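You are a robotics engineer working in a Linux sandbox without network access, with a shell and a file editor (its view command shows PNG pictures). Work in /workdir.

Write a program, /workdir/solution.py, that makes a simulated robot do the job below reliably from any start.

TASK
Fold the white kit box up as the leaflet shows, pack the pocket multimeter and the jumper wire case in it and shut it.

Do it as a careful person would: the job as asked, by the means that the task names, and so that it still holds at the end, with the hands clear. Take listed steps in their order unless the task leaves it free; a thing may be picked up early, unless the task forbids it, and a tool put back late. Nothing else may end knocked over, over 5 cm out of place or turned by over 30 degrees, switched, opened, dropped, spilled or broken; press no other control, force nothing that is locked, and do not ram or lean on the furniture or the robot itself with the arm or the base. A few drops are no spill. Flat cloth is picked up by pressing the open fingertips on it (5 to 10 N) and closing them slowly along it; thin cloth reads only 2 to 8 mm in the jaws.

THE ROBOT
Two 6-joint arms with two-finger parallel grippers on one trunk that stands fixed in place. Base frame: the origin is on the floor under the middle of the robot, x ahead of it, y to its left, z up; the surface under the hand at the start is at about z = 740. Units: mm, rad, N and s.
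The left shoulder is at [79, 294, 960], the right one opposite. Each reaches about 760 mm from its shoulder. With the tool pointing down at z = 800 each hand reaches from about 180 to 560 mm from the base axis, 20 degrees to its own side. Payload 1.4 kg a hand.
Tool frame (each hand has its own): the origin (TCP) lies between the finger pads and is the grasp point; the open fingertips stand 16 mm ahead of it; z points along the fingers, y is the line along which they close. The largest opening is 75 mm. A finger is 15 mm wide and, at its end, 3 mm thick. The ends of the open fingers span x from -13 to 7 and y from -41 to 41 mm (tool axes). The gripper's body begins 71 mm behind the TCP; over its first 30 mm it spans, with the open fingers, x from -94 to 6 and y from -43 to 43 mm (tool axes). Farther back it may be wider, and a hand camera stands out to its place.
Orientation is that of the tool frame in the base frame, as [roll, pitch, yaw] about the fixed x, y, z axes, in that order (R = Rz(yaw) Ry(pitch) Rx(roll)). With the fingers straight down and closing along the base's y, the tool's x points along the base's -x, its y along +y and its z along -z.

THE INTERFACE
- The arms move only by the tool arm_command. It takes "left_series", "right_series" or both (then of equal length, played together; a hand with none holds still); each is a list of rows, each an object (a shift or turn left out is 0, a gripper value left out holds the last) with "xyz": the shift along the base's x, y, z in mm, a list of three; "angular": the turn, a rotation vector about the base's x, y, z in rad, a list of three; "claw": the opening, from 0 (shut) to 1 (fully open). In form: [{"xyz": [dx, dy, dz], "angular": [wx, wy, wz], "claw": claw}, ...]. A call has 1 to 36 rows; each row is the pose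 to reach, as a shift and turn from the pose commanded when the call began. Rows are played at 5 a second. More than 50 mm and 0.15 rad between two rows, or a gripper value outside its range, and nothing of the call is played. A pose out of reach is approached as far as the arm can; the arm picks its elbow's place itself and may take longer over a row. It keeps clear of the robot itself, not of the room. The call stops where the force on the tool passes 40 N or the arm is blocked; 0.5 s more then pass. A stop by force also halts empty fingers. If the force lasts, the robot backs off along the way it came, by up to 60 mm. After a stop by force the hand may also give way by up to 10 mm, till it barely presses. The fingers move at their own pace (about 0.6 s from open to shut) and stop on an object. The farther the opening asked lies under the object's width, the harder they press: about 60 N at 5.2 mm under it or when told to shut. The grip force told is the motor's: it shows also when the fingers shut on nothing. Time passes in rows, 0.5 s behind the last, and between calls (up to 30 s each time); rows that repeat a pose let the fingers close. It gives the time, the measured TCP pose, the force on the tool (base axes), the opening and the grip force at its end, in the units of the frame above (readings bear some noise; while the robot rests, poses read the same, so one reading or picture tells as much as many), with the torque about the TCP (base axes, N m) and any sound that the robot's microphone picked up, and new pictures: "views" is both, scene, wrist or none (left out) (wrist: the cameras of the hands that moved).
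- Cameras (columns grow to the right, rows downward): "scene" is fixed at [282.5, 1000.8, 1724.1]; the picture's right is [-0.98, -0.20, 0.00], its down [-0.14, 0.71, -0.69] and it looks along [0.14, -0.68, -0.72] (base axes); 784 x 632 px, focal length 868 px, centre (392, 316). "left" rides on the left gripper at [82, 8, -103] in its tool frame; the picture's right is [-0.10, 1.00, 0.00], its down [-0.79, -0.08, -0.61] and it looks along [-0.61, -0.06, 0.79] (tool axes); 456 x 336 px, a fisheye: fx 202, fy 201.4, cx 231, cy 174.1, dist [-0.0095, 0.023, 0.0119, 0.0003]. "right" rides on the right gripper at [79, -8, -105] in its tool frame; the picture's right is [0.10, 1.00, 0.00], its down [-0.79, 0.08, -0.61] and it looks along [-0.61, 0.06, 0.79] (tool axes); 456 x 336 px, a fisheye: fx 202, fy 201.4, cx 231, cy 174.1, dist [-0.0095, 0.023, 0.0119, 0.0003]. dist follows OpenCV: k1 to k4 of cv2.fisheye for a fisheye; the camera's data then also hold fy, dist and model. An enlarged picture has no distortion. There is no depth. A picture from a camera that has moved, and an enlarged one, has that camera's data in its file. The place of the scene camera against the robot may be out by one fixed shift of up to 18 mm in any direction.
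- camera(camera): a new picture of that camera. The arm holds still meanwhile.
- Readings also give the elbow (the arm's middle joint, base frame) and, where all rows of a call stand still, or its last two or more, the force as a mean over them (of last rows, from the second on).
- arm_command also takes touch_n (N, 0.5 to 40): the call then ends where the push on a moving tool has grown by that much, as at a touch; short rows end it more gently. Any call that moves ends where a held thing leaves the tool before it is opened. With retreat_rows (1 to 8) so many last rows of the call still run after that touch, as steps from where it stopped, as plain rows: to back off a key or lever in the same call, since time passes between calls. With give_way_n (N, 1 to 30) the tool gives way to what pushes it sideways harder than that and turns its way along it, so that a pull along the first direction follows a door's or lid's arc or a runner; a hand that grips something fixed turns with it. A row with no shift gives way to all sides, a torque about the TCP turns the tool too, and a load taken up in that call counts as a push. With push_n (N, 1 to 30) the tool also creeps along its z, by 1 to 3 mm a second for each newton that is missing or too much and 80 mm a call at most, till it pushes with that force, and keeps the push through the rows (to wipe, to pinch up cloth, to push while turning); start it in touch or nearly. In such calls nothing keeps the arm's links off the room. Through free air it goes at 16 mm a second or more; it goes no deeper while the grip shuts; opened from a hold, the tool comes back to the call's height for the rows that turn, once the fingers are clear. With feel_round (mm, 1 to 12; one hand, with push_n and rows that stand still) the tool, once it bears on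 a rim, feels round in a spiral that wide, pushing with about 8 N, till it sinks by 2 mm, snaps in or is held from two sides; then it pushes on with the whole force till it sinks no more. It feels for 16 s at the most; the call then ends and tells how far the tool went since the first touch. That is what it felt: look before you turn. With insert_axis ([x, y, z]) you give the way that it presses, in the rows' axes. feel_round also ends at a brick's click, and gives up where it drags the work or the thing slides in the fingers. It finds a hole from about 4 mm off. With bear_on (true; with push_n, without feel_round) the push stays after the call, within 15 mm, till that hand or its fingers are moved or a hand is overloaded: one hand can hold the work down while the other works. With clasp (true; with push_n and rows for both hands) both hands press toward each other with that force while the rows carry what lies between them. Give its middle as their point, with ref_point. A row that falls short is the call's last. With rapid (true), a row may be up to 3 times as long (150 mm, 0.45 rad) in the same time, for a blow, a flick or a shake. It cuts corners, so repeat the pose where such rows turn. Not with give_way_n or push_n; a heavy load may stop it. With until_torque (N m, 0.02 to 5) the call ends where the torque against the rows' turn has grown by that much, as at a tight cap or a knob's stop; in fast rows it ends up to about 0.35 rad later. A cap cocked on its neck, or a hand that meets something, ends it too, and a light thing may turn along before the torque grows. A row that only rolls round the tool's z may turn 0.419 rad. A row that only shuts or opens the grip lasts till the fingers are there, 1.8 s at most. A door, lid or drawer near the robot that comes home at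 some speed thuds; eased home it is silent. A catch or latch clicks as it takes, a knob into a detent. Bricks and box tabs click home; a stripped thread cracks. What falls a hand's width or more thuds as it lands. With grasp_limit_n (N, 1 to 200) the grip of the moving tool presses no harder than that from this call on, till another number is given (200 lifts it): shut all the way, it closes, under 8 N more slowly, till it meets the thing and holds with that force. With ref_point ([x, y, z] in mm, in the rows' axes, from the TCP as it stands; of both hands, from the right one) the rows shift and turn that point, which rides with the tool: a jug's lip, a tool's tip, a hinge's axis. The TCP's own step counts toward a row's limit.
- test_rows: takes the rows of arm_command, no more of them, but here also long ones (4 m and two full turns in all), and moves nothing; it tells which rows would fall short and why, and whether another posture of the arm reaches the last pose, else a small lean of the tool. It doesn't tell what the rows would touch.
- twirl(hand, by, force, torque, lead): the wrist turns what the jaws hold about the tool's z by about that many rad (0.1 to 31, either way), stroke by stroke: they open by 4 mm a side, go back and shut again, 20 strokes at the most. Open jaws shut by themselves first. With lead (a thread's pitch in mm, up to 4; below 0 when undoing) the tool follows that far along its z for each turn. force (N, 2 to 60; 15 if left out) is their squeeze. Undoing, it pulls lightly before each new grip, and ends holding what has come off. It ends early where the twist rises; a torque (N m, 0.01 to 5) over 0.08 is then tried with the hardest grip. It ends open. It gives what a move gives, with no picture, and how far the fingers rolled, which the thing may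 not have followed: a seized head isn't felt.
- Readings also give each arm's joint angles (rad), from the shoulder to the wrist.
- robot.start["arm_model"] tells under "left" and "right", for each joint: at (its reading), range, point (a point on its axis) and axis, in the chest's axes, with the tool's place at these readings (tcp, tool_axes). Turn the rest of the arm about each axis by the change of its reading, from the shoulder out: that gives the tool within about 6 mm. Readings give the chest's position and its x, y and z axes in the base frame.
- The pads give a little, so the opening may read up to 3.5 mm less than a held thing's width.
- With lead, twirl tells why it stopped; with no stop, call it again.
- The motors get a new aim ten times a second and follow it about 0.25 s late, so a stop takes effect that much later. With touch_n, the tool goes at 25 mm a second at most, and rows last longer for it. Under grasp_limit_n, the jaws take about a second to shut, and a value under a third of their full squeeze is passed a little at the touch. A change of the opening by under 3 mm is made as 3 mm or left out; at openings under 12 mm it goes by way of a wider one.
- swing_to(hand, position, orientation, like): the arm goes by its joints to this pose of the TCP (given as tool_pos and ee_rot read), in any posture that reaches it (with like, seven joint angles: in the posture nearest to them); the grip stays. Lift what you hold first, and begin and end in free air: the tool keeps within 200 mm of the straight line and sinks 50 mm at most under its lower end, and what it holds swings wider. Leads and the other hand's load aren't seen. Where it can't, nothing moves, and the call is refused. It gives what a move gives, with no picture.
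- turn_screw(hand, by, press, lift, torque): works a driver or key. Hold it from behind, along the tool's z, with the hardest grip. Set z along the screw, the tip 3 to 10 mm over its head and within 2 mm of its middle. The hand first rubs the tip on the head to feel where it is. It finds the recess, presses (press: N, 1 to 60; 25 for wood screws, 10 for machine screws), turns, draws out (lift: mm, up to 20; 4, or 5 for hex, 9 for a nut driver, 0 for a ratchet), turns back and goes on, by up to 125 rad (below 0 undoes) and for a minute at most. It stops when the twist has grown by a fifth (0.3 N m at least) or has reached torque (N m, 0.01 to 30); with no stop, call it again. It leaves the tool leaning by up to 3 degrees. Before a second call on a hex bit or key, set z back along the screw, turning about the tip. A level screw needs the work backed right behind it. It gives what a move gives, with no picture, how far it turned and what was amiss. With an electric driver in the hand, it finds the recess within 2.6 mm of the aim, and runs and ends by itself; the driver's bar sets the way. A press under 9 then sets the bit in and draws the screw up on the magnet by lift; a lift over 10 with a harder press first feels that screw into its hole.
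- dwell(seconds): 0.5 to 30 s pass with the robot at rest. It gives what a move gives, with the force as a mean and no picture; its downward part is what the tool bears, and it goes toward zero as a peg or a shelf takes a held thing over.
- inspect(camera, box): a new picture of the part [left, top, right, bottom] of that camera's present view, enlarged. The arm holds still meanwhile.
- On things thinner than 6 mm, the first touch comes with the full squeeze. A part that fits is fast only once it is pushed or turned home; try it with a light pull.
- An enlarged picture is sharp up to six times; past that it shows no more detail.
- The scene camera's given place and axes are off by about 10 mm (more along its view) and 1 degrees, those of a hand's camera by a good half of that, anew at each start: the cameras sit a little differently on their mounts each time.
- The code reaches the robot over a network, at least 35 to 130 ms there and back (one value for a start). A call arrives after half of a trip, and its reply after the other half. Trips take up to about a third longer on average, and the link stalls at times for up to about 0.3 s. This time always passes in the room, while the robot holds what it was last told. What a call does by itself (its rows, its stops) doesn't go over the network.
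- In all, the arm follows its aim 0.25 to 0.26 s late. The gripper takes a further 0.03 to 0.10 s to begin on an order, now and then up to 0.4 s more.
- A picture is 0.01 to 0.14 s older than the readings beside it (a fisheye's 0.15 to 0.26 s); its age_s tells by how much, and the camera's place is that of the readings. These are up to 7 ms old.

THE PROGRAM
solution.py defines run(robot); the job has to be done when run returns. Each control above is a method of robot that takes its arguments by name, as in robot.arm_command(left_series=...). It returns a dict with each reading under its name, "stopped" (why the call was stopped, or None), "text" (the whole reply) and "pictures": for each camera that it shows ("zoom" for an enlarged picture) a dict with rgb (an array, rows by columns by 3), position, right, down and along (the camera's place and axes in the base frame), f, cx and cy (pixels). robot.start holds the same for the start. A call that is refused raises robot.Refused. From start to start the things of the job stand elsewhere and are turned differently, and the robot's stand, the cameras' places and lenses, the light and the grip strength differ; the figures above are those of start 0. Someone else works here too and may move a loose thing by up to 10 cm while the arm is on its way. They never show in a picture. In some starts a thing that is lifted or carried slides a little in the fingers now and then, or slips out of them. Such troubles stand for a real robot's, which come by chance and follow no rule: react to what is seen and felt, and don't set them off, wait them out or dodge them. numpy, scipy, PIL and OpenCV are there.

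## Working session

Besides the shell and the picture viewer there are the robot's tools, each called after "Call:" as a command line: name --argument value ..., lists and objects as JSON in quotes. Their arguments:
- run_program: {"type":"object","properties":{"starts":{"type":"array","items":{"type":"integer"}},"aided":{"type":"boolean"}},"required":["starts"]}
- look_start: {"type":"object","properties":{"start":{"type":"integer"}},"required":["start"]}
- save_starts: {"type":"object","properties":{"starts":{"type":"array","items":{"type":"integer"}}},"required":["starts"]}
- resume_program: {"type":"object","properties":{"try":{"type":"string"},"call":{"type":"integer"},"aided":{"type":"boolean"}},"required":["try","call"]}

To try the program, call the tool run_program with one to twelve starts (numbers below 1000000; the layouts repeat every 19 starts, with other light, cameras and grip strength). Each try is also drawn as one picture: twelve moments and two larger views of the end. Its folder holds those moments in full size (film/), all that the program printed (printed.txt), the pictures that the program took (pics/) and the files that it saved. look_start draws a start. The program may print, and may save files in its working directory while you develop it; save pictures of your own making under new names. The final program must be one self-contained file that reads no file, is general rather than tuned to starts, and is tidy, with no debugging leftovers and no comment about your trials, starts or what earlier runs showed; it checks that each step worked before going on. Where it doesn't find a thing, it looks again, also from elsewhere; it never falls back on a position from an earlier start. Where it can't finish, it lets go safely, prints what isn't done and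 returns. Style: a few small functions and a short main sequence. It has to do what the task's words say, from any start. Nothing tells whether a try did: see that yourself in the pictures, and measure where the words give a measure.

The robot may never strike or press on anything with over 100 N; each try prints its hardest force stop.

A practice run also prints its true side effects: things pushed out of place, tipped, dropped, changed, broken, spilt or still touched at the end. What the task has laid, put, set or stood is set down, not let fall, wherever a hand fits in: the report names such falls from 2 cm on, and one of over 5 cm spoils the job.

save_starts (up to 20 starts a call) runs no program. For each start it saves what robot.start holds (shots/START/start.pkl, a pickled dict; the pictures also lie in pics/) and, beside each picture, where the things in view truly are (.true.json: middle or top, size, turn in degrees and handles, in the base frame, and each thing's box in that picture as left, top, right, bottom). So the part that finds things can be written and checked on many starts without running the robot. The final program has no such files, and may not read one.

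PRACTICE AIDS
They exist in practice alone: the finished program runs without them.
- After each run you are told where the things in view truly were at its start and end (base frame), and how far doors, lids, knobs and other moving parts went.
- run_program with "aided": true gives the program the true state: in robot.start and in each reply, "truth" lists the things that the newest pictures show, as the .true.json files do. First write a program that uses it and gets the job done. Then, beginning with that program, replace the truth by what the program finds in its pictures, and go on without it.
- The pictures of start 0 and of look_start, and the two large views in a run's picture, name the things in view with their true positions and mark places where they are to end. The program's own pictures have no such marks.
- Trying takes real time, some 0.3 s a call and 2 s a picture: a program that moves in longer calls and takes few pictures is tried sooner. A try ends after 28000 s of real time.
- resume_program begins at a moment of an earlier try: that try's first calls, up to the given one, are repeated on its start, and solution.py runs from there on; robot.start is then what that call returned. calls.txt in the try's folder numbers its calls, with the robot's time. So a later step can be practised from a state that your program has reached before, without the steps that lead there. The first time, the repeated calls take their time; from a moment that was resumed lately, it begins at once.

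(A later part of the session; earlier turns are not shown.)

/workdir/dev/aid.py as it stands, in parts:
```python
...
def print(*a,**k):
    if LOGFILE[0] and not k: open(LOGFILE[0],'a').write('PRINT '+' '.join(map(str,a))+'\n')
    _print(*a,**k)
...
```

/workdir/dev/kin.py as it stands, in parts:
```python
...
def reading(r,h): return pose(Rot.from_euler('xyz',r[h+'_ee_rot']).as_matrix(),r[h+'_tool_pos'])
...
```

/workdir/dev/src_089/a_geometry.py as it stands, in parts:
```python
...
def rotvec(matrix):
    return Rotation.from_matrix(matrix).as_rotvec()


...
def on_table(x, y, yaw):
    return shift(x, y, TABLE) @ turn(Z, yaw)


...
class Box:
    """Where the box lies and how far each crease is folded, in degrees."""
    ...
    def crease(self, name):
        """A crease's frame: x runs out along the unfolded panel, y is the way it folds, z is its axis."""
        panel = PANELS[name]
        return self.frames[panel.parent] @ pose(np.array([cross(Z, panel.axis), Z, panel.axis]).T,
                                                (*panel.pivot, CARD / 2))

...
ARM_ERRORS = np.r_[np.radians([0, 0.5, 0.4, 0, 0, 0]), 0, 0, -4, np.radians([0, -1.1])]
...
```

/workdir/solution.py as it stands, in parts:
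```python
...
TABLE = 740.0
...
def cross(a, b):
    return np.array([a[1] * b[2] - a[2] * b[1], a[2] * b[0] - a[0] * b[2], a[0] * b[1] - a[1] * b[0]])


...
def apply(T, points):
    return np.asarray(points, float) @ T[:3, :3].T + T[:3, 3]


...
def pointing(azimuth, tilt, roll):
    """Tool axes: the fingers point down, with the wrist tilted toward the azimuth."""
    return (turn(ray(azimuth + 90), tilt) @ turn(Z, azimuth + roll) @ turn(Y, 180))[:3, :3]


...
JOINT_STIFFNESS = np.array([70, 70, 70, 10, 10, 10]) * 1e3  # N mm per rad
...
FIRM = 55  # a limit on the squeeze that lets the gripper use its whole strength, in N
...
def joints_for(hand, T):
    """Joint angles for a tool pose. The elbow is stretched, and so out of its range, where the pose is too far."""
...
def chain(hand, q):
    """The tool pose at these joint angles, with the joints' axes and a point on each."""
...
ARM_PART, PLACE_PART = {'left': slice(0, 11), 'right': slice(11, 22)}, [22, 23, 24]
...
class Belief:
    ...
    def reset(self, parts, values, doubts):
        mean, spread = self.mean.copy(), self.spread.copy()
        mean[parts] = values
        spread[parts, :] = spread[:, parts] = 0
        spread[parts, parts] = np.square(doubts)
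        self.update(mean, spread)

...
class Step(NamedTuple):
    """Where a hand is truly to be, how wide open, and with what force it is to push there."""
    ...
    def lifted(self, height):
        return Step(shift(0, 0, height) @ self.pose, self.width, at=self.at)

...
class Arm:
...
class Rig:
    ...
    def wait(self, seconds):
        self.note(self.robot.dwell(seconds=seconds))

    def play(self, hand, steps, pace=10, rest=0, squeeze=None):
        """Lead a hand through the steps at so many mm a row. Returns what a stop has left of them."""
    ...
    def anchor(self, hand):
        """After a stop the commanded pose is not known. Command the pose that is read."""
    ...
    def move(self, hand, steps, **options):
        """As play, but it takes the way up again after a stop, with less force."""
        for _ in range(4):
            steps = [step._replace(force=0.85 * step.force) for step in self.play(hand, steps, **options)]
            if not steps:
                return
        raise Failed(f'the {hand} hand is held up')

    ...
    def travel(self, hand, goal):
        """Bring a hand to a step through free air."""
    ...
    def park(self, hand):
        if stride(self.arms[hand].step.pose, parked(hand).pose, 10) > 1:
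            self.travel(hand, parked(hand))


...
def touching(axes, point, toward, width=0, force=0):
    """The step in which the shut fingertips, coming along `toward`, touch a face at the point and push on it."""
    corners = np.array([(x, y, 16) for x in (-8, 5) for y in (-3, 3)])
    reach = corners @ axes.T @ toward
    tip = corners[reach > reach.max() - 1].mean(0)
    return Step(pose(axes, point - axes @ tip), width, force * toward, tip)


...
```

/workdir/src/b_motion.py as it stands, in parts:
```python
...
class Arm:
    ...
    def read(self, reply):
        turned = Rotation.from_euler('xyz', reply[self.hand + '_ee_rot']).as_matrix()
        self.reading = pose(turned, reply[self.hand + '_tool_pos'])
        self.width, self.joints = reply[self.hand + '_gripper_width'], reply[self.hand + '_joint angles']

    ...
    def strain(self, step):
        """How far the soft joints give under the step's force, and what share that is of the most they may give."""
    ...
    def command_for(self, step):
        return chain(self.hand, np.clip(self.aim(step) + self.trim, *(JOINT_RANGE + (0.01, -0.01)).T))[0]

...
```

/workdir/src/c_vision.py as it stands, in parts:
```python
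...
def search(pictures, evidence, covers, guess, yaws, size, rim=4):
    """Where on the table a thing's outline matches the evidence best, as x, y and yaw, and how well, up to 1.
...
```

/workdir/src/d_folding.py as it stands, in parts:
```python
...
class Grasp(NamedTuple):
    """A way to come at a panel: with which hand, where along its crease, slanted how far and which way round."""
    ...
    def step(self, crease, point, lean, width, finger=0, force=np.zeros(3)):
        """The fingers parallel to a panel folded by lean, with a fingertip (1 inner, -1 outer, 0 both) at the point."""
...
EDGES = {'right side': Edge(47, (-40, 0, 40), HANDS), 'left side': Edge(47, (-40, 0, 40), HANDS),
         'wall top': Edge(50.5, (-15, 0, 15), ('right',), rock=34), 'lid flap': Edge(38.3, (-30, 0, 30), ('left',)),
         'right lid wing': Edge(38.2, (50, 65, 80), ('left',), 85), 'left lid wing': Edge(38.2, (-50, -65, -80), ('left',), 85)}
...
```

```bash
cd /workdir && cat > dev/nipsum.py <<'E'
import sys,glob,re
for d in sorted(glob.glob(f'runs/{sys.argv[1]}_*')):
    print(d[5:]); out=''
    for l in open(d+'/log.txt'):
        if re.match(' ?plan raise the (right|left|wall|lid f)',l):
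            if out: print(' ',out)
            m=re.search(r'raise the (.*) (left|right) (-?\d+) (-?\d+) (-?1)',l); out=''.join(w[0] for w in m[1].split())+' '+m[2][0]+m[4]+':'
        elif ' closed ' in l: out+=' c'+re.search(r' w([\d.]+)',l)[1][:2]+'F'+re.search(r'F\[([^]]*)\]',l)[1].split()[-1]
        elif ' rocked ' in l: out+=' r'+re.search(r' w([\d.]+)',l)[1][:2].strip('.')+','
        elif l.startswith('STOP') and out and not out.endswith('|'): out+=' B' if 'blocked' in l else ' S' if 'force' in l else ' o'
        elif l.startswith(' look') and out and ' c' in out: print(' ',out,'=>',l.split('|')[0].split()[-1]); out=''
E
python dev/nipsum.py 091 | cut -c1-200
```

```text
091_start10
  rs l0: c62F24 r60, c61F24 r43, c55F24 r42, => rs=22
  ls l0: c64F24 r61, c61F24 r43, c58F23 r42, => rbe=-18
  wt r-12: c61F20 r0, c56F21 r46, c58F20 r46, c57F20 r44, => iw=14
  rlw l0: c49F25 S r21, c49F24 r35, B c44F24 r35, B c43F20 r34, B => rlw=19
  llw l0: c51F17 r35, c50F20 r35, c47F18 r34, => llw=18
  lf l0: c54F22 r52, c53F24 r42, c51F24 r33, => lfp=24
091_start11
  ls l0: c64F25 r62, c65F23 r42, c57F21 r42, => ls=23
  rs l0: c61F22 r32, B c60F26 r57, c62F24 B r24, c55F23 B r25, c58F24 B r32, => lbe=-16
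  wt r-12: c61F24 r56, c59F22 r45, c57F21 r44, => iw=14
  rlw l0: c47F24 r0, B c46F24 r44, B c48F25 B r18, c46F24 B r18, c44F24 B r22, => rlw=19
  llw l0: c51F20 r35, c51F20 r35, c47F18 r34, => llw=20
  lf l0: c53F23 r51, c51F25 r36, c49F23 r33, => lfp=23
091_start13
  ls l0: c62F22 r60, c61F22 r43, c51F23 r42, => ls=21
  rs l0: c59F19 r0, B c56F21 r12, B c54F20 r0, B c55F21 r42, B c48F19 B r27, => lbe=-17
  rs l0: c61F21 B r26, c55F22 r43, B c49F21 B r26, c54F21 B r30, c53F21 B r27, => lbe=-17
  wt r-12: c59F25 r46, c58F25 r46, c56F20 r40, => iw=15
  rlw l0: c51F23 B r17, c48F24 B r19, c49F24 r35, B c44F22 B r17, c49F23 B r17, => rlw=18
  llw l0: c53F22 r45, c47F16 r35, c43F20 r34, => llw=19
  lf l0: c54F21 r52, c51F22 r35, c51F21 r34, => lfp=20
091_start14
  rs l0: c62F23 r59, c58F22 r43, c57F23 r42, => rs=24
  ls r0: S c64F1 r64, o c74F0 r74, o c74F0 r74, o c74F2 r74, c60F14 r0, => rbe=-39
  ls r0: c65F25 r63, c65F25 r43, c58F22 S r42, => rbe=-39
  wt r-12: c62F24 r47, c58F22 r46, c57F22 r44, => iw=15
091_start17
  rs l0: c58F24 r54, c59F24 r43, c52F23 r42, => rs=20
  ls r0: c65F24 r63, c65F23 r43, c61F25 r41, => rbe=-17
  wt r-12: c61F23 r47, c60F22 r46, c56F21 r40, => iw=15
  rlw l0: c46F22 B r17, c47F23 B r18, c45F23 B r17, c46F24 B r17, c49F23 B r17, => rlw=13
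  rlw l0: o c46F24 B r17, c51F24 B r14, c53F23 B r19, c52F21 B r18, c47F21 B r14, => rlw=16
  llw l0: c51F16 r35, c49F16 r35, c45F17 r32, => llw=21
  lf l0: c53F22 r51, c51F20 r35, c50F24 r34, => lfp=22
091_start18
  rs l0: c64F25 r62, c66F24 r59, c63F24 r52, => rs=29
  ls l0: c64F25 r62, c66F23 r42, c61F24 r42, => rbe=-13
  wt r-12: c61F24 r57, c61F20 r45, c57F22 r44, => iw=18
  rlw l0: c50F26 r48, B c48F24 B r18, c44F25 B r20, c44F24 B r20, c50F23 B r26, => rlw=26
  llw l0: c51F18 r49, c50F19 r34, c48F20 r34, => llw=21
  lf l0: c55F23 r52, c51F23 r45, c50F22 r33, => lfp=24
091_start3
  ls l0: c60F25 r58, c58F22 r42, c50F23 r42, => ls=20
  rs l0: c60F22 B r34, c51F21 B r34, c55F19 B r36, c54F16 B r27, c48F16 B r30, => lbe=-16
  rs l12: c56F24 B r33, c56F22 B r28, c54F22 B r30, c54F18 B r27, c50F17 B r27, => lbe=-16
  rs l12: c54F24 B r28, c56F20 B r28, c53F19 B r26, c54F17 B r26, c47F14 B r27, => lbe=-16
  rs l12: c58F22 B r31, c52F22 B r27, c53F20 B r26, c52F17 B r27, c52F13 B r31, => lbe=-16
  rs l12: c55F25 B r27, c56F23 B r28, c58F23 B r32, c51F19 B r26, c51F16 B r27, => lbe=-16
  rs l12: c56F23 B r28, c57F23 B r28, c56F20 B r28, c57F16 B r30, c51F14 B r30, => lbe=-16
091_start4
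  ls l0: c64F24 r62, c66F23 r43, c57F24 r42, => ls=22
  rs l12: c59F24 B r0, c54F23 B r26, c53F24 B r28, c54F24 B r27, c52F25 B r27, => lbe=-14
  wt r-12: c58F26 r48, c58F23 r41, c55F22 r45, => iw=15
  rlw l0: c49F25 r4, B c47F24 B r17, c44F25 r43, c47F24 B r19, c48F24 B r18, => rlw=18
  llw l0: c50F21 r48, c49F21 r35, c44F20 r34, => llw=20
  lf l0: c54F23 r51, c53F23 r35, c51F22 r34, => lfp=21
091_start5
  rs l0: c61F26 r58, c59F25 r43, c60F25 r42, => rs=22
  ls r0: c66F24 r63, c67F24 r43, c60F24 r41, => rbe=-15
  wt r-12: c60F23 r47, c57F22 r46, c54F21 r40, => iw=15
  rlw l0: c49F25 B r17, c46F25 B r18, c46F26 B r18, c46F25 B r18, c45F25 B r18, => rlw=11
  rlw l0: o c48F24 B r17, c52F24 B r17, c49F25 B r17, c49F24 B r17, c51F24 B r17, => rlw=15
  llw l0: c53F17 r35, c50F16 r35, c48F18 r34, => llw=20
  lf l0: c53F24 r51, c53F24 r35, c50F18 r34, => lfp=21
091_start7
  rs l0: c59F26 r58, c57F25 r43, c56F27 r42, => rs=21
  ls r0: c67F24 r64, c65F23 r43, c55F23 r42, => rbe=-17
  wt r-12: c59F25 r55, c55F25 r45, c54F21 r44, => iw=17
  rlw l0: c46F25 S r17, c47F25 B r17, c44F25 B r17, c46F25 S r36, c44F25 B r19, => rlw=14
  llw l0: c50F16 r48, c50F22 r35, c48F19 r34, => llw=21
  lf l0: c52F25 r50, c53F24 r43, c51F25 r33, => lfp=24
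091_start8
  rs l0: c59F25 r57, c60F24 B r26, c52F24 B r28, c52F25 B r26, c55F24 B r32, => rs=25
  ls r0: c66F26 r63, c66F24 r51, c61F24 r40, => rbe=-18
  wt r-12: c61F24 r57, c59F23 r46, c56F23 r44, => iw=15
  rlw l0: c47F23 B r28, c49F25 B r19, c42F24 B r18, c43F25 B r18, c45F24 B r21, => rlw=22
  llw l24: c48F23 r46, c47F19 r34, c48F24 r34, => llw=19
  lf l0: c51F24 r49, c53F24 r46, c55F23 r33, => lfp=23
091_start9
```

```bash
cd /workdir && cat > /tmp/g.py <<'E'
import sys; sys.path.insert(0,'/workdir/dev')
exec(open('/workdir/dev/aid.py').read())
class A(Arm):
    def __init__(s,h): s.hand=h; s.errors=ARM_ERRORS; s.trim=np.zeros(6)
def gaps(place,name,hand,along,skew,flip,force=24):
    box=Box(on_table(*place)); g=Grasp(hand,along,skew,flip); arm=A(hand)
    depth=EDGES[name].depth; gap=6
    width=min(depth+gap+20,73); pin,level=np.array([depth+gap-width,1.5,0]),90-np.degrees(3/width)
    c=box.crease(name); out=[]
    for lean,op,inw in((-1,width,0),(-1,width-gap,7),(8,width-gap,7),(14,width-gap,7),(19,width-gap,7),(26,width-gap,7)):
        s=g.step(c,pin,level+lean,op,1,-force*Z-inw*c[:3,0]); s=s._replace(at=s.at*(1,1 if lean>0 else .4,1))
        give,share=arm.strain(s); T=arm.command_for(s); T0=arm.command_for(s._replace(force=0*Z))
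        out.append(f'{np.linalg.norm(T[:3,3]-T0[:3,3]):.0f}/{np.linalg.norm(rotvec(T[:3,:3]@T0[:3,:3].T)):.2f}/{np.abs(give).max():.2f}({share:.2f})')
    print(name,hand,place,*out)
gaps((382,55,-2),'right lid wing','left',65,0,-1)
gaps((382,55,-2),'left lid wing','left',-65,0,1)
gaps((382,55,-2),'lid flap','left',0,0,1)
gaps((382,55,-2),'lid flap','left',0,0,-1)
gaps((382,55,-2),'wall top','right',0,-12,1)
gaps((382,55,-2),'left side','right',0,0,-1)
gaps((393,48,-9),'right side','left',40,0,-1)
gaps((393,48,-9),'right side','right',-40,0,-1)
gaps((393,48,-9),'right side','right',-40,0,1)
gaps((370,169,-31),'right side','left',0,0,-1)
gaps((392,61,28),'right side','left',0,0,-1)
gaps((331,142,9),'right side','left',0,0,-1)
gaps((305,24,3),'right side','left',0,0,-1)
gaps((498,268,-15),'left side','left',0,0,1)
E
python /tmp/g.py; grep -h "plan raise the right side" runs/091*/log.txt | sort | uniq -c
```

```text
right lid wing left (382, 55, -2) 82/0.15/0.14(0.58) 123/0.38/0.16(0.92) 132/0.41/0.15(1.04) 130/0.41/0.18(1.20) 129/0.41/0.20(1.33) 128/0.41/0.22(1.50)
left lid wing left (382, 55, -2) 56/0.20/0.11(0.49) 28/0.12/0.13(0.52) 40/0.15/0.19(0.72) 57/0.21/0.25(0.96) 62/0.23/0.26(1.15) 65/0.24/0.26(1.41)
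lid flap left (382, 55, -2) 84/0.27/0.11(0.66) 96/0.32/0.13(0.78) 97/0.32/0.13(0.81) 97/0.33/0.14(0.85) 96/0.34/0.18(0.88) 96/0.34/0.24(0.92)
lid flap left (382, 55, -2) 49/0.06/0.11(0.44) 59/0.12/0.11(0.43) 61/0.13/0.11(0.43) 65/0.16/0.15(0.58) 69/0.19/0.18(0.71) 75/0.23/0.23(0.88)
wall top right (382, 55, -2) 88/0.25/0.13(0.67) 61/0.12/0.11(0.44) 60/0.09/0.12(0.45) 62/0.10/0.14(0.53) 68/0.13/0.18(0.69) 80/0.19/0.24(0.92)
left side right (382, 55, -2) 80/0.17/0.14(0.60) 68/0.05/0.14(0.54) 73/0.03/0.17(0.64) 79/0.08/0.20(0.78) 86/0.12/0.24(0.91) 91/0.17/0.26(1.09)
right side left (393, 48, -9) 82/0.08/0.16(0.70) 97/0.26/0.18(0.93) 120/0.32/0.18(1.04) 138/0.39/0.16(1.17) 137/0.39/0.14(1.28) 136/0.40/0.16(1.41)
right side right (393, 48, -9) 103/0.23/0.18(1.00) 94/0.24/0.16(1.22) 114/0.32/0.15(1.35) 132/0.37/0.15(1.49) 131/0.37/0.16(1.59) 130/0.37/0.17(1.72)
right side right (393, 48, -9) 80/0.04/0.16(0.68) 92/0.20/0.17(0.85) 101/0.23/0.18(0.92) 108/0.27/0.18(1.03) 108/0.28/0.18(1.12) 108/0.29/0.19(1.24)
right side left (370, 169, -31) 88/0.17/0.14(0.62) 130/0.39/0.16(0.97) 133/0.41/0.15(1.07) 131/0.41/0.18(1.24) 130/0.41/0.20(1.38) 130/0.41/0.22(1.56)
right side left (392, 61, 28) 90/0.09/0.15(0.63) 112/0.26/0.16(0.80) 115/0.28/0.16(0.82) 123/0.32/0.17(0.88) 129/0.35/0.20(0.94) 135/0.39/0.24(1.00)
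right side left (331, 142, 9) 69/0.09/0.13(0.49) 104/0.30/0.15(0.76) 111/0.33/0.14(0.80) 123/0.39/0.16(0.93) 129/0.41/0.17(1.03) 127/0.41/0.18(1.15)
right side left (305, 24, 3) 82/0.09/0.14(0.57) 110/0.28/0.16(0.80) 115/0.31/0.15(0.82) 125/0.36/0.17(0.91) 132/0.40/0.19(0.98) 134/0.41/0.21(1.06)
left side left (498, 268, -15) 87/0.28/0.11(0.68) 40/0.12/0.11(0.43) 46/0.12/0.15(0.57) 56/0.16/0.21(0.82) 66/0.20/0.26(1.02) 66/0.20/0.26(1.29)
      2  plan raise the right side left -40 0 -1 25.0 strain
      2  plan raise the right side left -40 0 1 5.3 strain
      1  plan raise the right side left -40 0 1 5.4 strain
      1  plan raise the right side left -40 12 -1 10.6 strain
      2  plan raise the right side left -40 12 -1 7.6 strain
      1  plan raise the right side left -40 12 -1 7.9 strain
      2  plan raise the right side left -40 12 -1 8.0 strain
      5  plan raise the right side left 0 0 -1 25.0 strain
      1  plan raise the right side left 0 0 1 24.1 strain
```

```bash
cd /workdir && cat dev/build.py && cat > /tmp/exp.py <<'E'

def experiment(rig):
    def strain(self, step):
        if not step.force.any():
            return np.zeros(6), 0
        T, axes, points = chain(self.hand, joints_for(self.hand, step.pose))
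        levers = np.cross(axes, apply(T, step.at) - points)
        give = levers @ step.force / JOINT_STIFFNESS
        return give, max(np.linalg.norm(give @ levers) / 142, np.linalg.norm(give @ axes) / 0.41, np.abs(give).max() / 0.26)
    Arm.strain = strain
    rig.belief.reset(PLACE_PART, (380, 100, 0), 100)
    arm = rig.arms['left']
    rig.park('right')
    k = int(round(abs(rig.robot.start['left_tool_pos'][0]) * 10)) 
    for place, way, push in (((470, 260), (180, 20, 90), (-0.3, 0, -1)), ((470, 260), (180, 0, 90), (-0.3, 0, -1)), ((470, 60), (180, 14, 90), (-0.3, 0, -1)),
                       ((400, 150), (180, 20, 90), (-0.3, 0, -1)), ((470, 60), (180, 0, 0), (0, 0, -1)), ((420, 150), (90, 45, 90), (0, 0, -1))):
        step = touching(pointing(*way), np.array([*place, TABLE + 2]), -Z)
        rig.travel('left', step.lifted(40))
        rig.move('left', [step.lifted(-4)], pace=10, squeeze=FIRM)
        unit_share = arm.strain(step._replace(force=np.array(push, float)))[1]
        print(place, way, push)
        for f in np.arange(0.76, 1.3, 0.04):
            s = step._replace(force=np.array(push) * f / unit_share)
            left = rig.play('left', [s], pace=14, rest=3)
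            if left:
                print('  stop at', round(f, 2), rig.last_stop)
                break
            dq = joints_for('left', arm.command) - joints_for('left', arm.reading)
            last = (round(f, 2), round(np.linalg.norm(arm.command[:3, 3] - arm.reading[:3, 3])), round(np.linalg.norm(rotvec(arm.command[:3, :3] @ arm.reading[:3, :3].T)), 3), np.round(np.degrees(dq), 1).tolist(), np.round(rig.reply['left_contact_force']).tolist())
        print('  last', *last)
        rig.move('left', [step.lifted(0), step.lifted(40)], pace=20)

_ds = debug_stop
def debug_stop(rig, hand, reply, part):
    rig.last_stop = (reply['stopped'] or 'reach')[8:60]
    if not hasattr(rig, 'told'): rig.told = 1; print(reply['text'])
    _ds(rig, hand, reply, part)
E
python dev/build.py dev 'go(robot,f=experiment,batch=True)' && cat /tmp/exp.py >> solution.py && tail -60 solution.py | head -22
```

```text
"""python dev/build.py [dev 'go(robot,batch=True)'] -> solution.py"""
import glob,re,sys
src=''.join(open(f).read() for f in sorted(glob.glob('/workdir/src/*.py')))
if len(sys.argv)>1 and sys.argv[1]=='dev':
    aid=open('/workdir/dev/aid.py').read()
    aid=re.sub(r"for f in sorted\(glob.glob\('/workdir/src.*\n",'',aid)
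    out=src+'\n\n'+aid+f"\ndef run(robot): {sys.argv[2] if len(sys.argv)>2 else 'go(robot,batch=True)'}\n"
else:
    out=re.sub(r'(?m)^ *(debug\w*|peek)\(.*\n','',src)
    out=out.replace("        self.tightest = min(room, key=room.get)\n        return room[self.tightest]","        return min(room.values())")
    assert not re.search('debug|peek|tightest|describe',out)
open('/workdir/solution.py','w').write(out); print(len(out.split('\n')),'lines')
2081 lines
    if stop: STOP[:]=[stop,count]
    try: (f or job)(begin(robot))
    except Enough: pass
    except Failed as e: print('FAILED',e)
LAST={}
def begin(robot):
    rig=Rig(robot); RIG[0]=rig; rig.reply=robot.start; LOGFILE[0]='log.txt'
    if robot.start['time_s']>0:
        near=[f for f in sorted(glob.glob('/workdir/dev/states/*.pkl'),key=os.path.getmtime) if (np.abs(nums(f)-nums(key(robot.start)))<[1.5]+[.6]*6).all()]
        restore(rig,pickle.load(open(near[-1],'rb'))); LAST.update(rig.box.angles)
    return rig
def debug_travel(rig,hand,way,room):
    if room<4: rig.clearance(hand,way,working=False); debug('travel',hand,room,rig.tightest)
def debug_plan(what,choice,room_of):
    if choice is not None:
        r=room_of(choice); debug('plan' if r<3 else ' plan',what,describe(choice),r,RIG[0].tightest)

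def debug_stop(rig,hand,reply,part):
    arm=rig.arms[hand]; row=re.search(r'row (\d+)',reply['stopped'] or reply['text']); k=min(int(row[1]),len(part))-1 if row else 0
    q=joints_for(hand,part[k][0]); m=joints_for(hand,arm.reading)
    debug('STOP',reply['time_s'],(reply['stopped'] or '')[11:75],[l[-32:] for l in reply['text'].split('\n') if 'reach' in l],f'{k+1}/{len(part)}','q',np.round(np.degrees(q)).astype(int),'dq',np.round(np.degrees(q-m)).astype(int),'gap',round(np.linalg.norm(part[k][0][:3,3]-arm.reading[:3,3])),'F',np.round(reply[hand+'_contact_force']).astype(int))
```

```bash
cd /workdir && python - <<'E'
s=open('/tmp/exp.py').read()
s=s.replace("""    k = int(round(abs(rig.robot.start['left_tool_pos'][0]) * 10)) 
""","""    R = touching(pointing(-90, 30, 90), np.array([300, -60, TABLE]), -Z, force=15)
    rig.travel('right', R.lifted(40))
""")
s=s.replace("""        print(place, way, push)
""","""        rig.anchor('right'); rig.arms['right'].step = Step(rig.arms['right'].pose, 0); rig.move('right', [R.lifted(0), R], pace=16)
        print(place, way, push, 'right', rig.reply['right_contact_force'])
""")
s=s.replace("print('  last', *last)","rig.wait(0.5); print('  last', *last, 'right', rig.reply['right_contact_force'])")
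s=s.replace("((420, 150), (90, 45, 90), (0, 0, -1))","((420, 150), (90, 45, 90), (0, 0, -1)), ((330, 250), (0, 0, 0), (0, 0, -1))").replace("np.arange(0.76, 1.3, 0.04)","np.arange(0.76, 1.4, 0.04)")
open('/tmp/exp.py','w').write(s)
E
python dev/build.py dev 'go(robot,f=experiment,batch=True)' && cat /tmp/exp.py >> solution.py
```

```text
2081 lines
```

Call:
run_program --starts '[0]' --aided true

```text
start 0: the program ran to its end; ended at 203 s after 131 calls; force stops 1, the hardest at 47 N; side effects: none; picture: runs/092_start0/film.png
truly, at the start (base frame, mm): white kit box middle [355.0, 145.0, 741.0], turned 22.0 degrees; pocket multimeter middle [308.0, -149.0, 751.0], turned 38.0 degrees; white kit box inside top [354.0, 147.0, 743.0], turned 22.0 degrees; jumper wire case middle [461.0, -93.0, 749.0], turned -78.0 degrees; white kit box back wall middle [315.0, 243.0, 741.0], turned to -0.0 degrees (shut 90.0, open 0.0); white kit box left front ear middle [284.0, 0.0, 741.0], turned to -0.0 degrees (shut 90.0, open 0.0); white kit box right side middle [466.0, 191.0, 741.0], turned to 0.0 degrees (shut 90.0, open 0.0); white kit box right back ear middle [426.0, 288.0, 741.0], turned to 0.0 degrees (shut 90.0, open 0.0); white kit box left side middle [243.0, 100.0, 741.0], turned to 0.0 degrees (shut 90.0, open 0.0); white kit box inner wall middle [415.0, -1.0, 741.0], turned to 0.0 degrees (shut 90.0, open 0.0); white kit box left back ear middle [204.0, 197.0, 741.0], turned to 0.0 degrees (shut 90.0, open 0.0); white kit box front wall middle [395.0, 48.0, 741.0], turned to -0.0 degrees (shut 90.0, open 0.0); white kit box wall top middle [405.0, 23.0, 741.0], turned to -0.0 degrees (shut 90.0, open 0.0); white kit box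 lid middle [277.0, 335.0, 741.0], turned to -0.0 degrees (shut 90.0, open 0.0); white kit box right front ear middle [506.0, 92.0, 741.0], turned to -0.0 degrees (shut 90.0, open 0.0); white kit box right lid wing middle [377.0, 380.0, 741.0], turned to 0.0 degrees (shut 90.0, open 0.0)
truly, at the end (base frame, mm): white kit box middle [352.0, 144.0, 742.0], turned 22.0 degrees; pocket multimeter middle [308.0, -149.0, 751.0], turned 38.0 degrees; white kit box inside top [351.0, 146.0, 743.0], turned 22.0 degrees; jumper wire case middle [461.0, -93.0, 749.0], turned -78.0 degrees; white kit box back wall middle [312.0, 242.0, 742.0], turned to -0.0 degrees (shut 90.0, open 0.0); white kit box left front ear middle [282.0, -1.0, 742.0], turned to 0.0 degrees (shut 90.0, open 0.0); white kit box right back ear middle [423.0, 287.0, 742.0], turned to 0.4 degrees (shut 90.0, open 0.0); white kit box lid middle [274.0, 334.0, 741.0], turned to 0.0 degrees (shut 90.0, open 0.0); white kit box inner wall middle [412.0, -2.0, 742.0], turned to 0.0 degrees (shut 90.0, open 0.0); white kit box wall top middle [402.0, 22.0, 742.0], turned to 0.7 degrees (shut 90.0, open 0.0); white kit box front wall middle [392.0, 47.0, 742.0], turned to 0.0 degrees (shut 90.0, open 0.0); white kit box right lid wing middle [374.0, 379.0, 742.0], turned to 0.0 degrees (shut 90.0, open 0.0); white kit box left back ear middle [201.0, 195.0, 742.0], turned to 0.1 degrees (shut 90.0, open 0.0); white kit box right side middle [463.0, 190.0, 742.0], turned to 0.1 degrees (shut 90.0, open 0.0); white kit box left lid wing middle [171.0, 295.0, 742.0], turned to 0.0 degrees (shut 90.0, open 0.0); white kit box left side middle [241.0, 98.0, 742.0], turned to 0.1 degrees (shut 90.0, open 0.0)
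truly, parts that move: white kit box back wall turns from 90 (shut) to 0 (open) degrees: -0 at the start, -0 to 0.1 on the way, -0 at the end; white kit box left front ear turns from 90 (shut) to 0 (open) degrees: -0 at the start, -0 to -0 on the way, 0 at the end; white kit box right side turns from 90 (shut) to 0 (open) degrees: 0 at the start, -0.2 to 0.1 on the way, 0.1 at the end; white kit box right back ear turns from 90 (shut) to 0 (open) degrees: 0 at the start, 0 to 0.4 on the way, 0.4 at the end; white kit box left side turns from 90 (shut) to 0 (open) degrees: 0 at the start, 0 to 0.1 on the way, 0.1 at the end; white kit box inner wall turns from 90 (shut) to 0 (open) degrees: 0 at the start, 0 to 0 on the way, 0 at the end; white kit box left back ear turns from 90 (shut) to 0 (open) degrees: 0 at the start, 0 to 0.1 on the way, 0.1 at the end; white kit box front wall turns from 90 (shut) to 0 (open) degrees: -0 at the start, -0.2 to -0 on the way, 0 at the end
(470, 260) (180, 20, 90) (-0.3, 0, -1) right [-0.2, -0.5, 15.5]
time_s: 29.7
left_tool_pos: [464.8, 261.6, 752.6]
left_ee_rot: [2.801, -0.002, 1.569]
left_contact_force: [0.0, 0.5, 0.6]
left_mean force: [4.01, -0.72, 14.69]
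left_moment: [0.03, -0.06, -0.02]
left_gripper_width: 0.0
left_gripper_force: 46.0
left_joint angles: [0.232, 0.625, 0.0, 2.068, 0.117, 1.648, -1.354]
left_elbow: [230.1, 260.2, 1174.1]
right_tool_pos: [299.5, -62.2, 760.6]
right_ee_rot: [2.604, -0.011, 3.138]
right_contact_force: [0.4, -0.5, -0.6]
right_mean force: [-0.25, -1.19, 15.5]
right_moment: [0.06, 0.01, 0.0]
right_gripper_width: 0.0
right_gripper_force: 46.0
right_joint angles: [0.49, 0.565, 0.0, 2.22, 0.089, 1.098, 0.564]
right_elbow: [202.1, -224.0, 1183.0]
left joints allow a turn about the tool's z of: [0.698, -3.491]
chest position: [-0.1, 0.0, 960.1]
chest axes: [[1.0, 0.0, 0.0], [0.0, 1.0, 0.0], [0.0, 0.0, 1.0]]
stops so far: 1
stopped in row 4 (left hand): the arm was blocked (hand on something outside); the commanded pose is now the measured one
  stop at 1.04 in row 4 (left hand): the arm was blocked (hand on s
  last 1.0 107 0.36 [0.2, 4.8, 3.4, 11.9, -4.3, 2.2] [5.0, -1.0, 14.0] right [0.7, 0.4, 0.1]
(470, 260) (180, 0, 90) (-0.3, 0, -1) right [-0.4, 0.8, 14.4]
  last 1.36 148 0.51 [0.1, 10.0, 6.6, 11.0, -8.9, 2.3] [7.0, 0.0, 30.0] right [0.3, 0.5, 14.5]
(470, 60) (180, 14, 90) (-0.3, 0, -1) right [1.0, -2.1, 17.0]
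  stop at 1.32 in row 4 (left hand): the arm was blocked (hand on s
  last 1.28 148 0.477 [0.9, 9.0, 5.6, 10.2, -11.6, 3.1] [6.0, 0.0, 25.0] right [0.1, 0.0, -0.2]
(400, 150) (180, 20, 90) (-0.3, 0, -1) right [-0.3, -0.5, 16.5]
  stop at 1.28 in row 4 (left hand): the arm was blocked (hand on s
  last 1.24 136 0.475 [0.4, 6.4, 5.0, 13.6, -11.1, 3.6] [6.0, -1.0, 22.0] right [-0.2, -0.4, 1.0]
(470, 60) (180, 0, 0) (0, 0, -1) right [-0.2, 0.0, 15.0]
  stop at 1.2 in row 4 (left hand): the arm was blocked (hand on s
  last 1.16 133 0.376 [-0.3, 9.9, 5.4, 5.7, -4.4, 0.3] [1.0, -2.0, 30.0] right [0.1, 0.2, 0.8]
(420, 150) (90, 45, 90) (0, 0, -1) right [1.6, 1.6, 13.3]
  last 1.36 158 0.582 [-0.0, 9.2, 4.6, 10.4, 21.6, 2.1] [-2.0, 1.0, 36.0] right [0.8, 1.3, 15.1]
(330, 250) (0, 0, 0) (0, 0, -1) right [0.0, 0.6, 16.1]
  stop at 0.76 in row 6 (left hand): the force on the tool passed i
  last 1.36 158 0.582 [-0.0, 9.2, 4.6, 10.4, 21.6, 2.1] [-2.0, 1.0, 36.0] right [-0.1, 0.3, 0.0]
```

```bash
cd /workdir && cat > /tmp/g.py <<'E'
import sys; sys.path.insert(0,'/workdir/dev')
exec(open('/workdir/dev/aid.py').read())
class A(Arm):
    def __init__(s,h): s.hand=h; s.errors=ARM_ERRORS; s.trim=np.zeros(6)
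def gaps(place,name,hand,along,skew,flip,force=24):
    box=Box(on_table(*place)); g=Grasp(hand,along,skew,flip); arm=A(hand)
    depth=EDGES[name].depth; gap=6
    width=min(depth+gap+20,73); pin,level=np.array([depth+gap-width,1.5,0]),90-np.degrees(3/width)
    c=box.crease(name); print(name,hand,place,along,skew,flip)
    for inw in (7,3.5,0):
      out=[]
      for lean in (-1,8,14,19,26):
        s=g.step(c,pin,level+lean,width-gap,1,-force*Z-inw*c[:3,0]); s=s._replace(at=s.at*(1,1 if lean>0 else .4,1))
        T, axes, points = chain(hand, joints_for(hand, s.pose))
        levers = np.cross(axes, apply(T, s.at) - points); give = levers @ s.force / JOINT_STIFFNESS
        g2=np.linalg.norm(give@np.cross(axes,T[:3,3]-points)); f=np.linalg.norm(s.force)
        sh=(g2-3.7*f)/44; out.append(f'{g2:4.0f} F{24/max(sh,1):.0f} j{24/max(1,np.abs(give).max()/.26):.0f}')
      print('   ',inw,*out)
gaps((382,55,-2),'right lid wing','left',65,0,-1)
gaps((382,55,-2),'right lid wing','left',65,0,1)
gaps((393,48,-9),'right side','left',-40,0,-1)
gaps((393,48,-9),'right side','left',-40,0,1)
gaps((393,48,-9),'right side','right',40,0,1)
gaps((370,169,-31),'right side','left',0,0,-1)
gaps((392,61,28),'right side','left',0,0,-1)
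gaps((305,24,3),'right side','left',0,0,-1)
E
python /tmp/g.py
```

```text
right lid wing left (382, 55, -2) 65 0 -1
    7  130 F24 j24  144 F20 j24  164 F15 j24  179 F12 j24  199 F10 j19
    3.5  104 F24 j24  114 F24 j24  131 F24 j24  146 F19 j24  165 F14 j24
    0   82 F24 j24   86 F24 j24  100 F24 j24  113 F24 j24  132 F24 j24
right lid wing left (382, 55, -2) 65 0 1
    7  132 F24 j24  147 F19 j24  167 F14 j24  183 F12 j23  204 F9 j18
    3.5  106 F24 j24  116 F24 j24  134 F24 j24  149 F18 j24  169 F13 j24
    0   84 F24 j24   88 F24 j24  102 F24 j24  115 F24 j24  135 F23 j24
right side left (393, 48, -9) -40 0 -1
    7  138 F23 j24  152 F18 j24  169 F14 j24  182 F12 j24  200 F10 j23
    3.5  119 F24 j24  127 F24 j24  141 F21 j24  153 F17 j24  170 F13 j24
    0  104 F24 j24  104 F24 j24  115 F24 j24  125 F24 j24  141 F20 j24
right side left (393, 48, -9) -40 0 1
    7  156 F17 j24  172 F13 j24  193 F11 j24  210 F9 j21  233 F8 j17
    3.5  133 F24 j24  143 F20 j24  161 F15 j24  177 F12 j24  199 F10 j22
    0  113 F24 j24  117 F24 j24  131 F24 j24  145 F19 j24  165 F14 j24
right side right (393, 48, -9) 40 0 1
    7  124 F24 j24  137 F24 j24  152 F18 j24  161 F15 j24  172 F13 j24
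    3.5  109 F24 j24  120 F24 j24  132 F24 j24  140 F21 j24  151 F17 j24
    0   98 F24 j24  106 F24 j24  114 F24 j24  121 F24 j24  131 F24 j24
right side left (370, 169, -31) 0 0 -1
    7  137 F24 j24  151 F18 j24  171 F13 j24  187 F11 j22  210 F9 j18
    3.5  111 F24 j24  120 F24 j24  138 F22 j24  153 F17 j24  174 F12 j24
    0   89 F24 j24   92 F24 j24  106 F24 j24  120 F24 j24  140 F21 j24
right side left (392, 61, 28) 0 0 -1
    7  114 F24 j24  118 F24 j24  127 F24 j24  134 F24 j24  141 F22 j24
    3.5   99 F24 j24  101 F24 j24  109 F24 j24  115 F24 j24  123 F24 j24
    0   89 F24 j24   88 F24 j24   93 F24 j24   98 F24 j24  106 F24 j24
right side left (305, 24, 3) 0 0 -1
    7  113 F24 j24  119 F24 j24  130 F24 j24  138 F23 j24  148 F19 j24
    3.5   95 F24 j24   98 F24 j24  108 F24 j24  116 F24 j24  126 F24 j24
    0   82 F24 j24   81 F24 j24   88 F24 j24   95 F24 j24  105 F24 j24
```

```bash
cd /workdir && for s in 3 4 5 7 8 10 11 13 14 17 18; do echo "== $s"; awk '/plan bend the left lid wing/{f=1} /plan bend the (left|right) side/{f=1} /bend (left|right) (lid wing|side)/{f=0} f{print}' runs/091_start$s/log.txt | grep " in \| peak \|plan bend" | sed 's/ rs=9.*lbe=[0-9]*//; s/\[ /[/g; s/ fw=90//; s/ [0-9]*\/[0-9]*s[0-9]*//g; s/ [rl][bf]e=[-0-9]*//g; s/\]\[[^]]*\] e\(\[[^]]*\]\)\[[^]]*\]/] e\1/; s/ t |/ |/; s/ \[[0-9.]*\] / /; s/ wt=.. iw=[0-9]*//' | cut -c1-100 | grep -v " in " | paste - - | sed 's/plan bend the//; s/strain\|joints\|stand//' ; done
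```

```text
== 3
  left side left 40 35 -1 9.4 	 peak l [-63.9 35.6 13.5] e[2.5 -4.4 -5.2] w22.7 F[-3 0 18] | d2,5,-0.5 ls=151
 right side right 40 -35 1 2.6 	 plan bend the right side left -40 35 -1 5.8 strain
  right side left -40 35 -1 5.8 	 plan bend the right side left -40 35 -1 5.8 strain
  right side left -40 35 -1 5.8 	 plan bend the right side left -40 35 -1 5.8 strain
== 4
  left side left 0 -15 1 25.0 	 peak l [-44.2 4.7 10.9] e[0.1 4.6 -7. ] w22.0 F[-3 -2 19] | d1,-1,0.0 ls=150
  right side left -40 25 -1 11.5 	 peak l [53.5 42.5 4.7] e[-11.9 2.2 -13.5] w22.0 F[3 -1 17] | d-1,-2,-0.1 rs=160
  left lid wing left -65 0 -1 25.0 	 peak l [-55.9 214.1 3.9] e[10.8 3.6 -5.5] w22.8 F[0 0 6] | d2,-2,-0.8 wt=80 llw=172
== 5
  right side left 0 0 -1 25.0 	 peak l [63.3 10.6 11.4] e[-3.3 3.8 -7.4] w23.0 F[3 0 18] | d2,-2,-0.1 rs=150
  left side left 0 0 1 21.6 	 peak l [-43.9 6.1 12.4] e[0.1 -0.4 -5.3] w22.8 F[-2 -1 18] | d1,-3,0.4 ls=149
  left lid wing left -65 0 -1 23.0 	 peak l [-57.7 212.5 3.6] e[8.9 2.1 -6.5] w22.3 F[0 -1 4] | d-0,-2,-0.2 llw=172
== 7
  right side left 0 0 -1 25.0 	 peak l [59.5 11. 12.9] e[-6.8 4.3 -5.7] w22.8 F[4 0 17] | d-5,1,-0.1 rs=152
  left side left 40 0 1 25.0 	 peak l [-38. 45.1 10.1] e[5.5 -1.4 -8. ] w22.5 F[-2 0 15] | d-1,1,0.1 ls=160
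  left lid wing left -65 0 -1 25.0 	 peak l [-55.4 212.7 3.4] e[10.6 2.4 -6.5] w21.6 F[0 -1 3] | d-4,-0,-0.7 wt=78 llw=172
== 8
  right side left 0 0 -1 25.0 	 peak l [57.4 3.9 8.4] e[-8.3 -2.4 -9.9] w22.3 F[3 -3 19] | d-11,0,1.8 rs=152
  left side right 0 15 -1 25.0 	 peak r [-64. -3.2 12.9] e[2.5 -3.3 -5.9] w22.5 F[-3 0 20] | d-5,5,0.1 ls=154
  left lid wing left -65 0 -1 25.0 	 peak l [-64.7 211.7 2.8] e[1.6 1.4 -7. ] w22.1 F[-2 0 8] | d-6,1,0.0 fw=89 llw=172
== 10
  right side left 0 0 -1 25.0 	 peak l [62.5 8. 11.8] e[-3.7 1.4 -7. ] w22.3 F[4 0 18] | d7,2,0.4 rs=152
  left side left 0 0 1 18.1 	 peak l [-41.6 7.6 12.8] e[2.2 1.1 -5.2] w22.4 F[-3 0 18] | d9,3,0.6 ls=151
  left lid wing left -65 0 -1 25.0 	 peak l [-59.7 211.7 3.9] e[6.8 1.4 -6.3] w22.1 F[-1 0 5] | d6,2,-0.3 llw=172
== 11
  left side left 0 -15 1 25.0 	 peak l [-40. 4.1 12.1] e[3.7 3.8 -6. ] w22.7 F[-3 -1 17] | d6,-4,0.4 ls=151
  right side left -40 15 -1 22.0 	 peak l [52.6 50.1 2.7] e[-13.1 9.3 -15.5] w22.7 F[4 0 16] | d-4,0,2.5 rs=160
  left lid wing left -65 0 -1 25.0 	 peak l [-66.4 211.3 1.7] e[-0.1 0.8 -7.9] w21.8 F[-3 0 7] | d3,-4,-0.6 llw=172
== 13
  left side right -40 0 -1 25.0 	 peak r [-66.7 -49.1 12.5] e[-0. -2.5 -6.6] w22.4 F[-3 1 19] | d2,0,-0.6 ls=151
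  right side right 40 -25 1 5.5 	 plan bend the right side right 40 -25 1 5.4 strain
 peak r [35.3 -45.8 5. ] e[-7.6 -5.1 -13.4] w22.8 F[4 2 17] | d-5,-4,-0.2 rs=160	  left lid wing left -65 0 -1 25.0 
 peak l [-59.3 213.4 2. ] e[6.9 3. -7.5] w21.4 F[0 0 5] | d-3,-4,-0.8 llw=172	
== 14
  right side left -40 0 -1 20.5 	 peak l [58.6 48.5 7.6] e[-7.6 2. -10.8] w23.0 F[3 1 13] | d-2,1,0.2 rs=159
 left side right -40 15 -1 0.2 	 plan bend the left side right -40 15 -1 10.5 stand
 peak r [-64.1 -43.8 9.4] e[2.3 -3.8 -9.3] w22.6 F[-2 1 17] | d2,2,0.1 ls=160	
== 17
  right side left 0 0 -1 25.0 	 peak l [58. 8.1 9.8] e[-8.1 1.5 -8.7] w22.6 F[4 0 18] | d4,1,-0.0 rs=152
  left side left 0 0 1 24.9 	 peak l [-42.1 6.2 12.2] e[1.6 -0.3 -5.8] w22.6 F[-2 0 16] | d9,2,0.5 ls=150
  left lid wing left -65 0 -1 25.0 	 peak l [-45.5 218.9 0.8] e[20. 8.2 -8.6] w21.8 F[1 0 0] | d9,2,-0.3 llw=81
  left lid wing left -65 0 -1 25.0 	 peak l [-44.2 218.5 0. ] e[21.2 7.8 -9.3] w21.6 F[1 0 -1] | d8,2,-0.2 llw=82
  left lid wing left -65 0 -1 25.0 	 peak l [-44. 218.8 0.4] e[20.9 8.1 -8.9] w20.8 F[0 0 0] | d8,3,-0.1 llw=82
  left lid wing left -65 0 -1 25.0 	 peak l [-45.7 218.9 0.1] e[20.1 8.2 -9.2] w22.4 F[1 0 0] | d8,2,0.0 llw=83
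== 18
  right side left -40 0 -1 25.0 	 peak l [65.2 52.2 10.2] e[-1.2 5.3 -8.7] w22.5 F[2 2 18] | d-1,2,1.9 rs=147
  left side left 40 0 1 21.8 	 peak l [-39.9 45.3 9. ] e[3.9 -1. -9. ] w22.4 F[-3 0 15] | d7,1,0.3 ls=160
  left lid wing left -65 0 -1 25.0 	 peak l [-59.7 212.7 3.9] e[7. 2.4 -6.4] w22.3 F[-1 -1 4] | d5,-2,-0.5 llw=172
```

```bash
cd /workdir && grep -n "def bend(" -A16 dev/src_084/d_folding.py | grep -n "total\|pressing(" ; for d in runs/07[6-9]_* runs/08*_*; do [ -f $d/log.txt ] && awk '/plan bend the (left|right) lid wing/{f=1} /bend (left|right) (lid wing|side)/{f=0} f{print}' $d/log.txt | grep " peak " | sed 's/ rs=9.*lbe=[0-9]*//; s/\[ /[/g; s/ fw=90//; s/ [rl][bf]e=[-0-9]*//g; s/\]\[[^]]*\] e\(\[[^]]*\]\)\[[^]]*\]/] e\1/; s/ t |/ |/; s/ \[[0-9.]*\] / /; s/ wt=.. iw=[0-9]*//' | sed "s|^|${d:5} |" | cut -c1-110; done | head -30
```

```text
10:200-        def pressing(angle, lean, width, push):
11:201-            total = CREASE_MOMENT / radius * ray(angle + 90) * (angle > 120) - push * ray(84)
12:202-            return grasp.step(crease, radius * ray(angle) + CARD / 2 * ray(angle - 90), lean, width, -1, crease[:3, :3] @ total)
15:205-        down = [pressing(125, 123, 15, 0), pressing(141, 112, 15, force / 4), pressing((141 + peak) / 2, 101, 22, force * 0.6),
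16:206-                pressing(peak, 92, 22, force)]
17:207-        back = [pressing(140, 92, 26, 0), pressing(115, 92, 30, 0), pressing(80, 92, 34, 0)]
084_start15  peak l [52.1 224.2 1.9] e[-14.4 0.8 -11.2] w22.1 F[0 0 10] | d3,1,1.7 rlw=172
084_start15  peak l [-57.3 212.5 7. ] e[9.2 2.2 -6. ] w21.9 F[-1 -1 5] | d9,-3,-2.3 llw=159
085_start1  peak l [48.6 209.5 3. ] e[-17.5 1.3 -10.1] w21.8 F[1 0 11] | d-2,2,0.7 wt=80 rlw=172
085_start1  peak l [44.5 224.6 -1.3] e[-21. 1.4 -14.4] w21.0 F[1 0 8] | d-1,1,0.3 wt=80 rlw=103
085_start1  peak l [44.3 224.4 -1.5] e[-22.2 1.2 -14.5] w23.1 F[2 1 8] | d-1,0,0.2 rlw=103
085_start1  peak l [43.7 224.8 -1.5] e[-22.8 1.6 -14.5] w23.1 F[2 0 8] | d-1,0,0.3 rlw=103
085_start1  peak l [42.1 224.9 -1.5] e[-23. 1.8 -14.4] w20.6 F[2 0 9] | d-1,1,0.2 rlw=103
089_start0  peak l [71.1 222.1 0.8] e[3.9 -0.9 -10. ] w21.9 F[3 0 6] | d-6,6,3.0 rlw=96
089_start0  peak l [82.4 220.6 1.6] e[14.4 -2.2 -9.6] w22.3 F[4 0 4] | d-1,3,1.4 rlw=97
089_start0  peak l [62.3 223.9 1.7] e[-4.3 0.7 -8.8] w21.9 F[1 0 8] | d-0,3,1.2 rlw=172
089_start0  peak l [-88.8 212.3 2.6] e[-20.5 1.8 -8.8] w22.3 F[-2 0 6] | d3,2,-0.4 rlw=172 llw=97
089_start0  peak l [-66. 212.1 3.2] e[0.5 1.8 -7.2] w21.2 F[0 -1 3] | d2,2,-0.1 llw=172
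089_start12  peak l [68.1 225.4 7.1] e[1.2 2. -3.4] w22.0 F[2 0 10] | d-42,0,3.6 rlw=41
089_start12  peak l [75.1 222.5 0.7] e[7.6 -0.5 -10. ] w22.2 F[3 0 4] | d-10,3,3.0 rlw=96
089_start12  peak l [61.4 223.6 1.4] e[-5.3 0.4 -8.8] w21.7 F[0 -1 8] | d-8,1,1.1 rlw=172
089_start12  peak l [-90. 212.3 2.5] e[-21.8 1.8 -8.6] w22.2 F[-1 -1 6] | d-7,0,-0.2 llw=97
089_start12  peak l [-67.6 213.4 2.8] e[-0.9 2.9 -7.4] w21.5 F[0 -1 5] | d-7,-0,-0.0 llw=172
089_start16  peak l [68.7 221.9 -0.7] e[1.7 -1.1 -11. ] w22.1 F[3 0 7] | d-3,3,3.7 rlw=95
089_start16  peak l [81. 219.9 0.6] e[13.2 -2.9 -10.2] w22.1 F[4 0 5] | d1,2,1.4 rlw=97
089_start16  peak l [59.9 223.9 0.9] e[-6.5 0.7 -9.2] w21.8 F[1 0 8] | d1,1,1.0 rlw=172
089_start2  peak l [74. 223.3 1.5] e[6.4 0.4 -9.4] w22.7 F[4 1 6] | d-5,6,3.4 fw=89 rlw=96
089_start2  peak l [64. 223.9 2.4] e[-2.9 0.7 -8.2] w22.1 F[2 0 8] | d-0,2,1.4 rlw=172
089_start2  peak l [-63.8 212.2 3.3] e[2.8 1.9 -7.1] w21.8 F[0 -1 4] | d3,1,-0.1 llw=172
```

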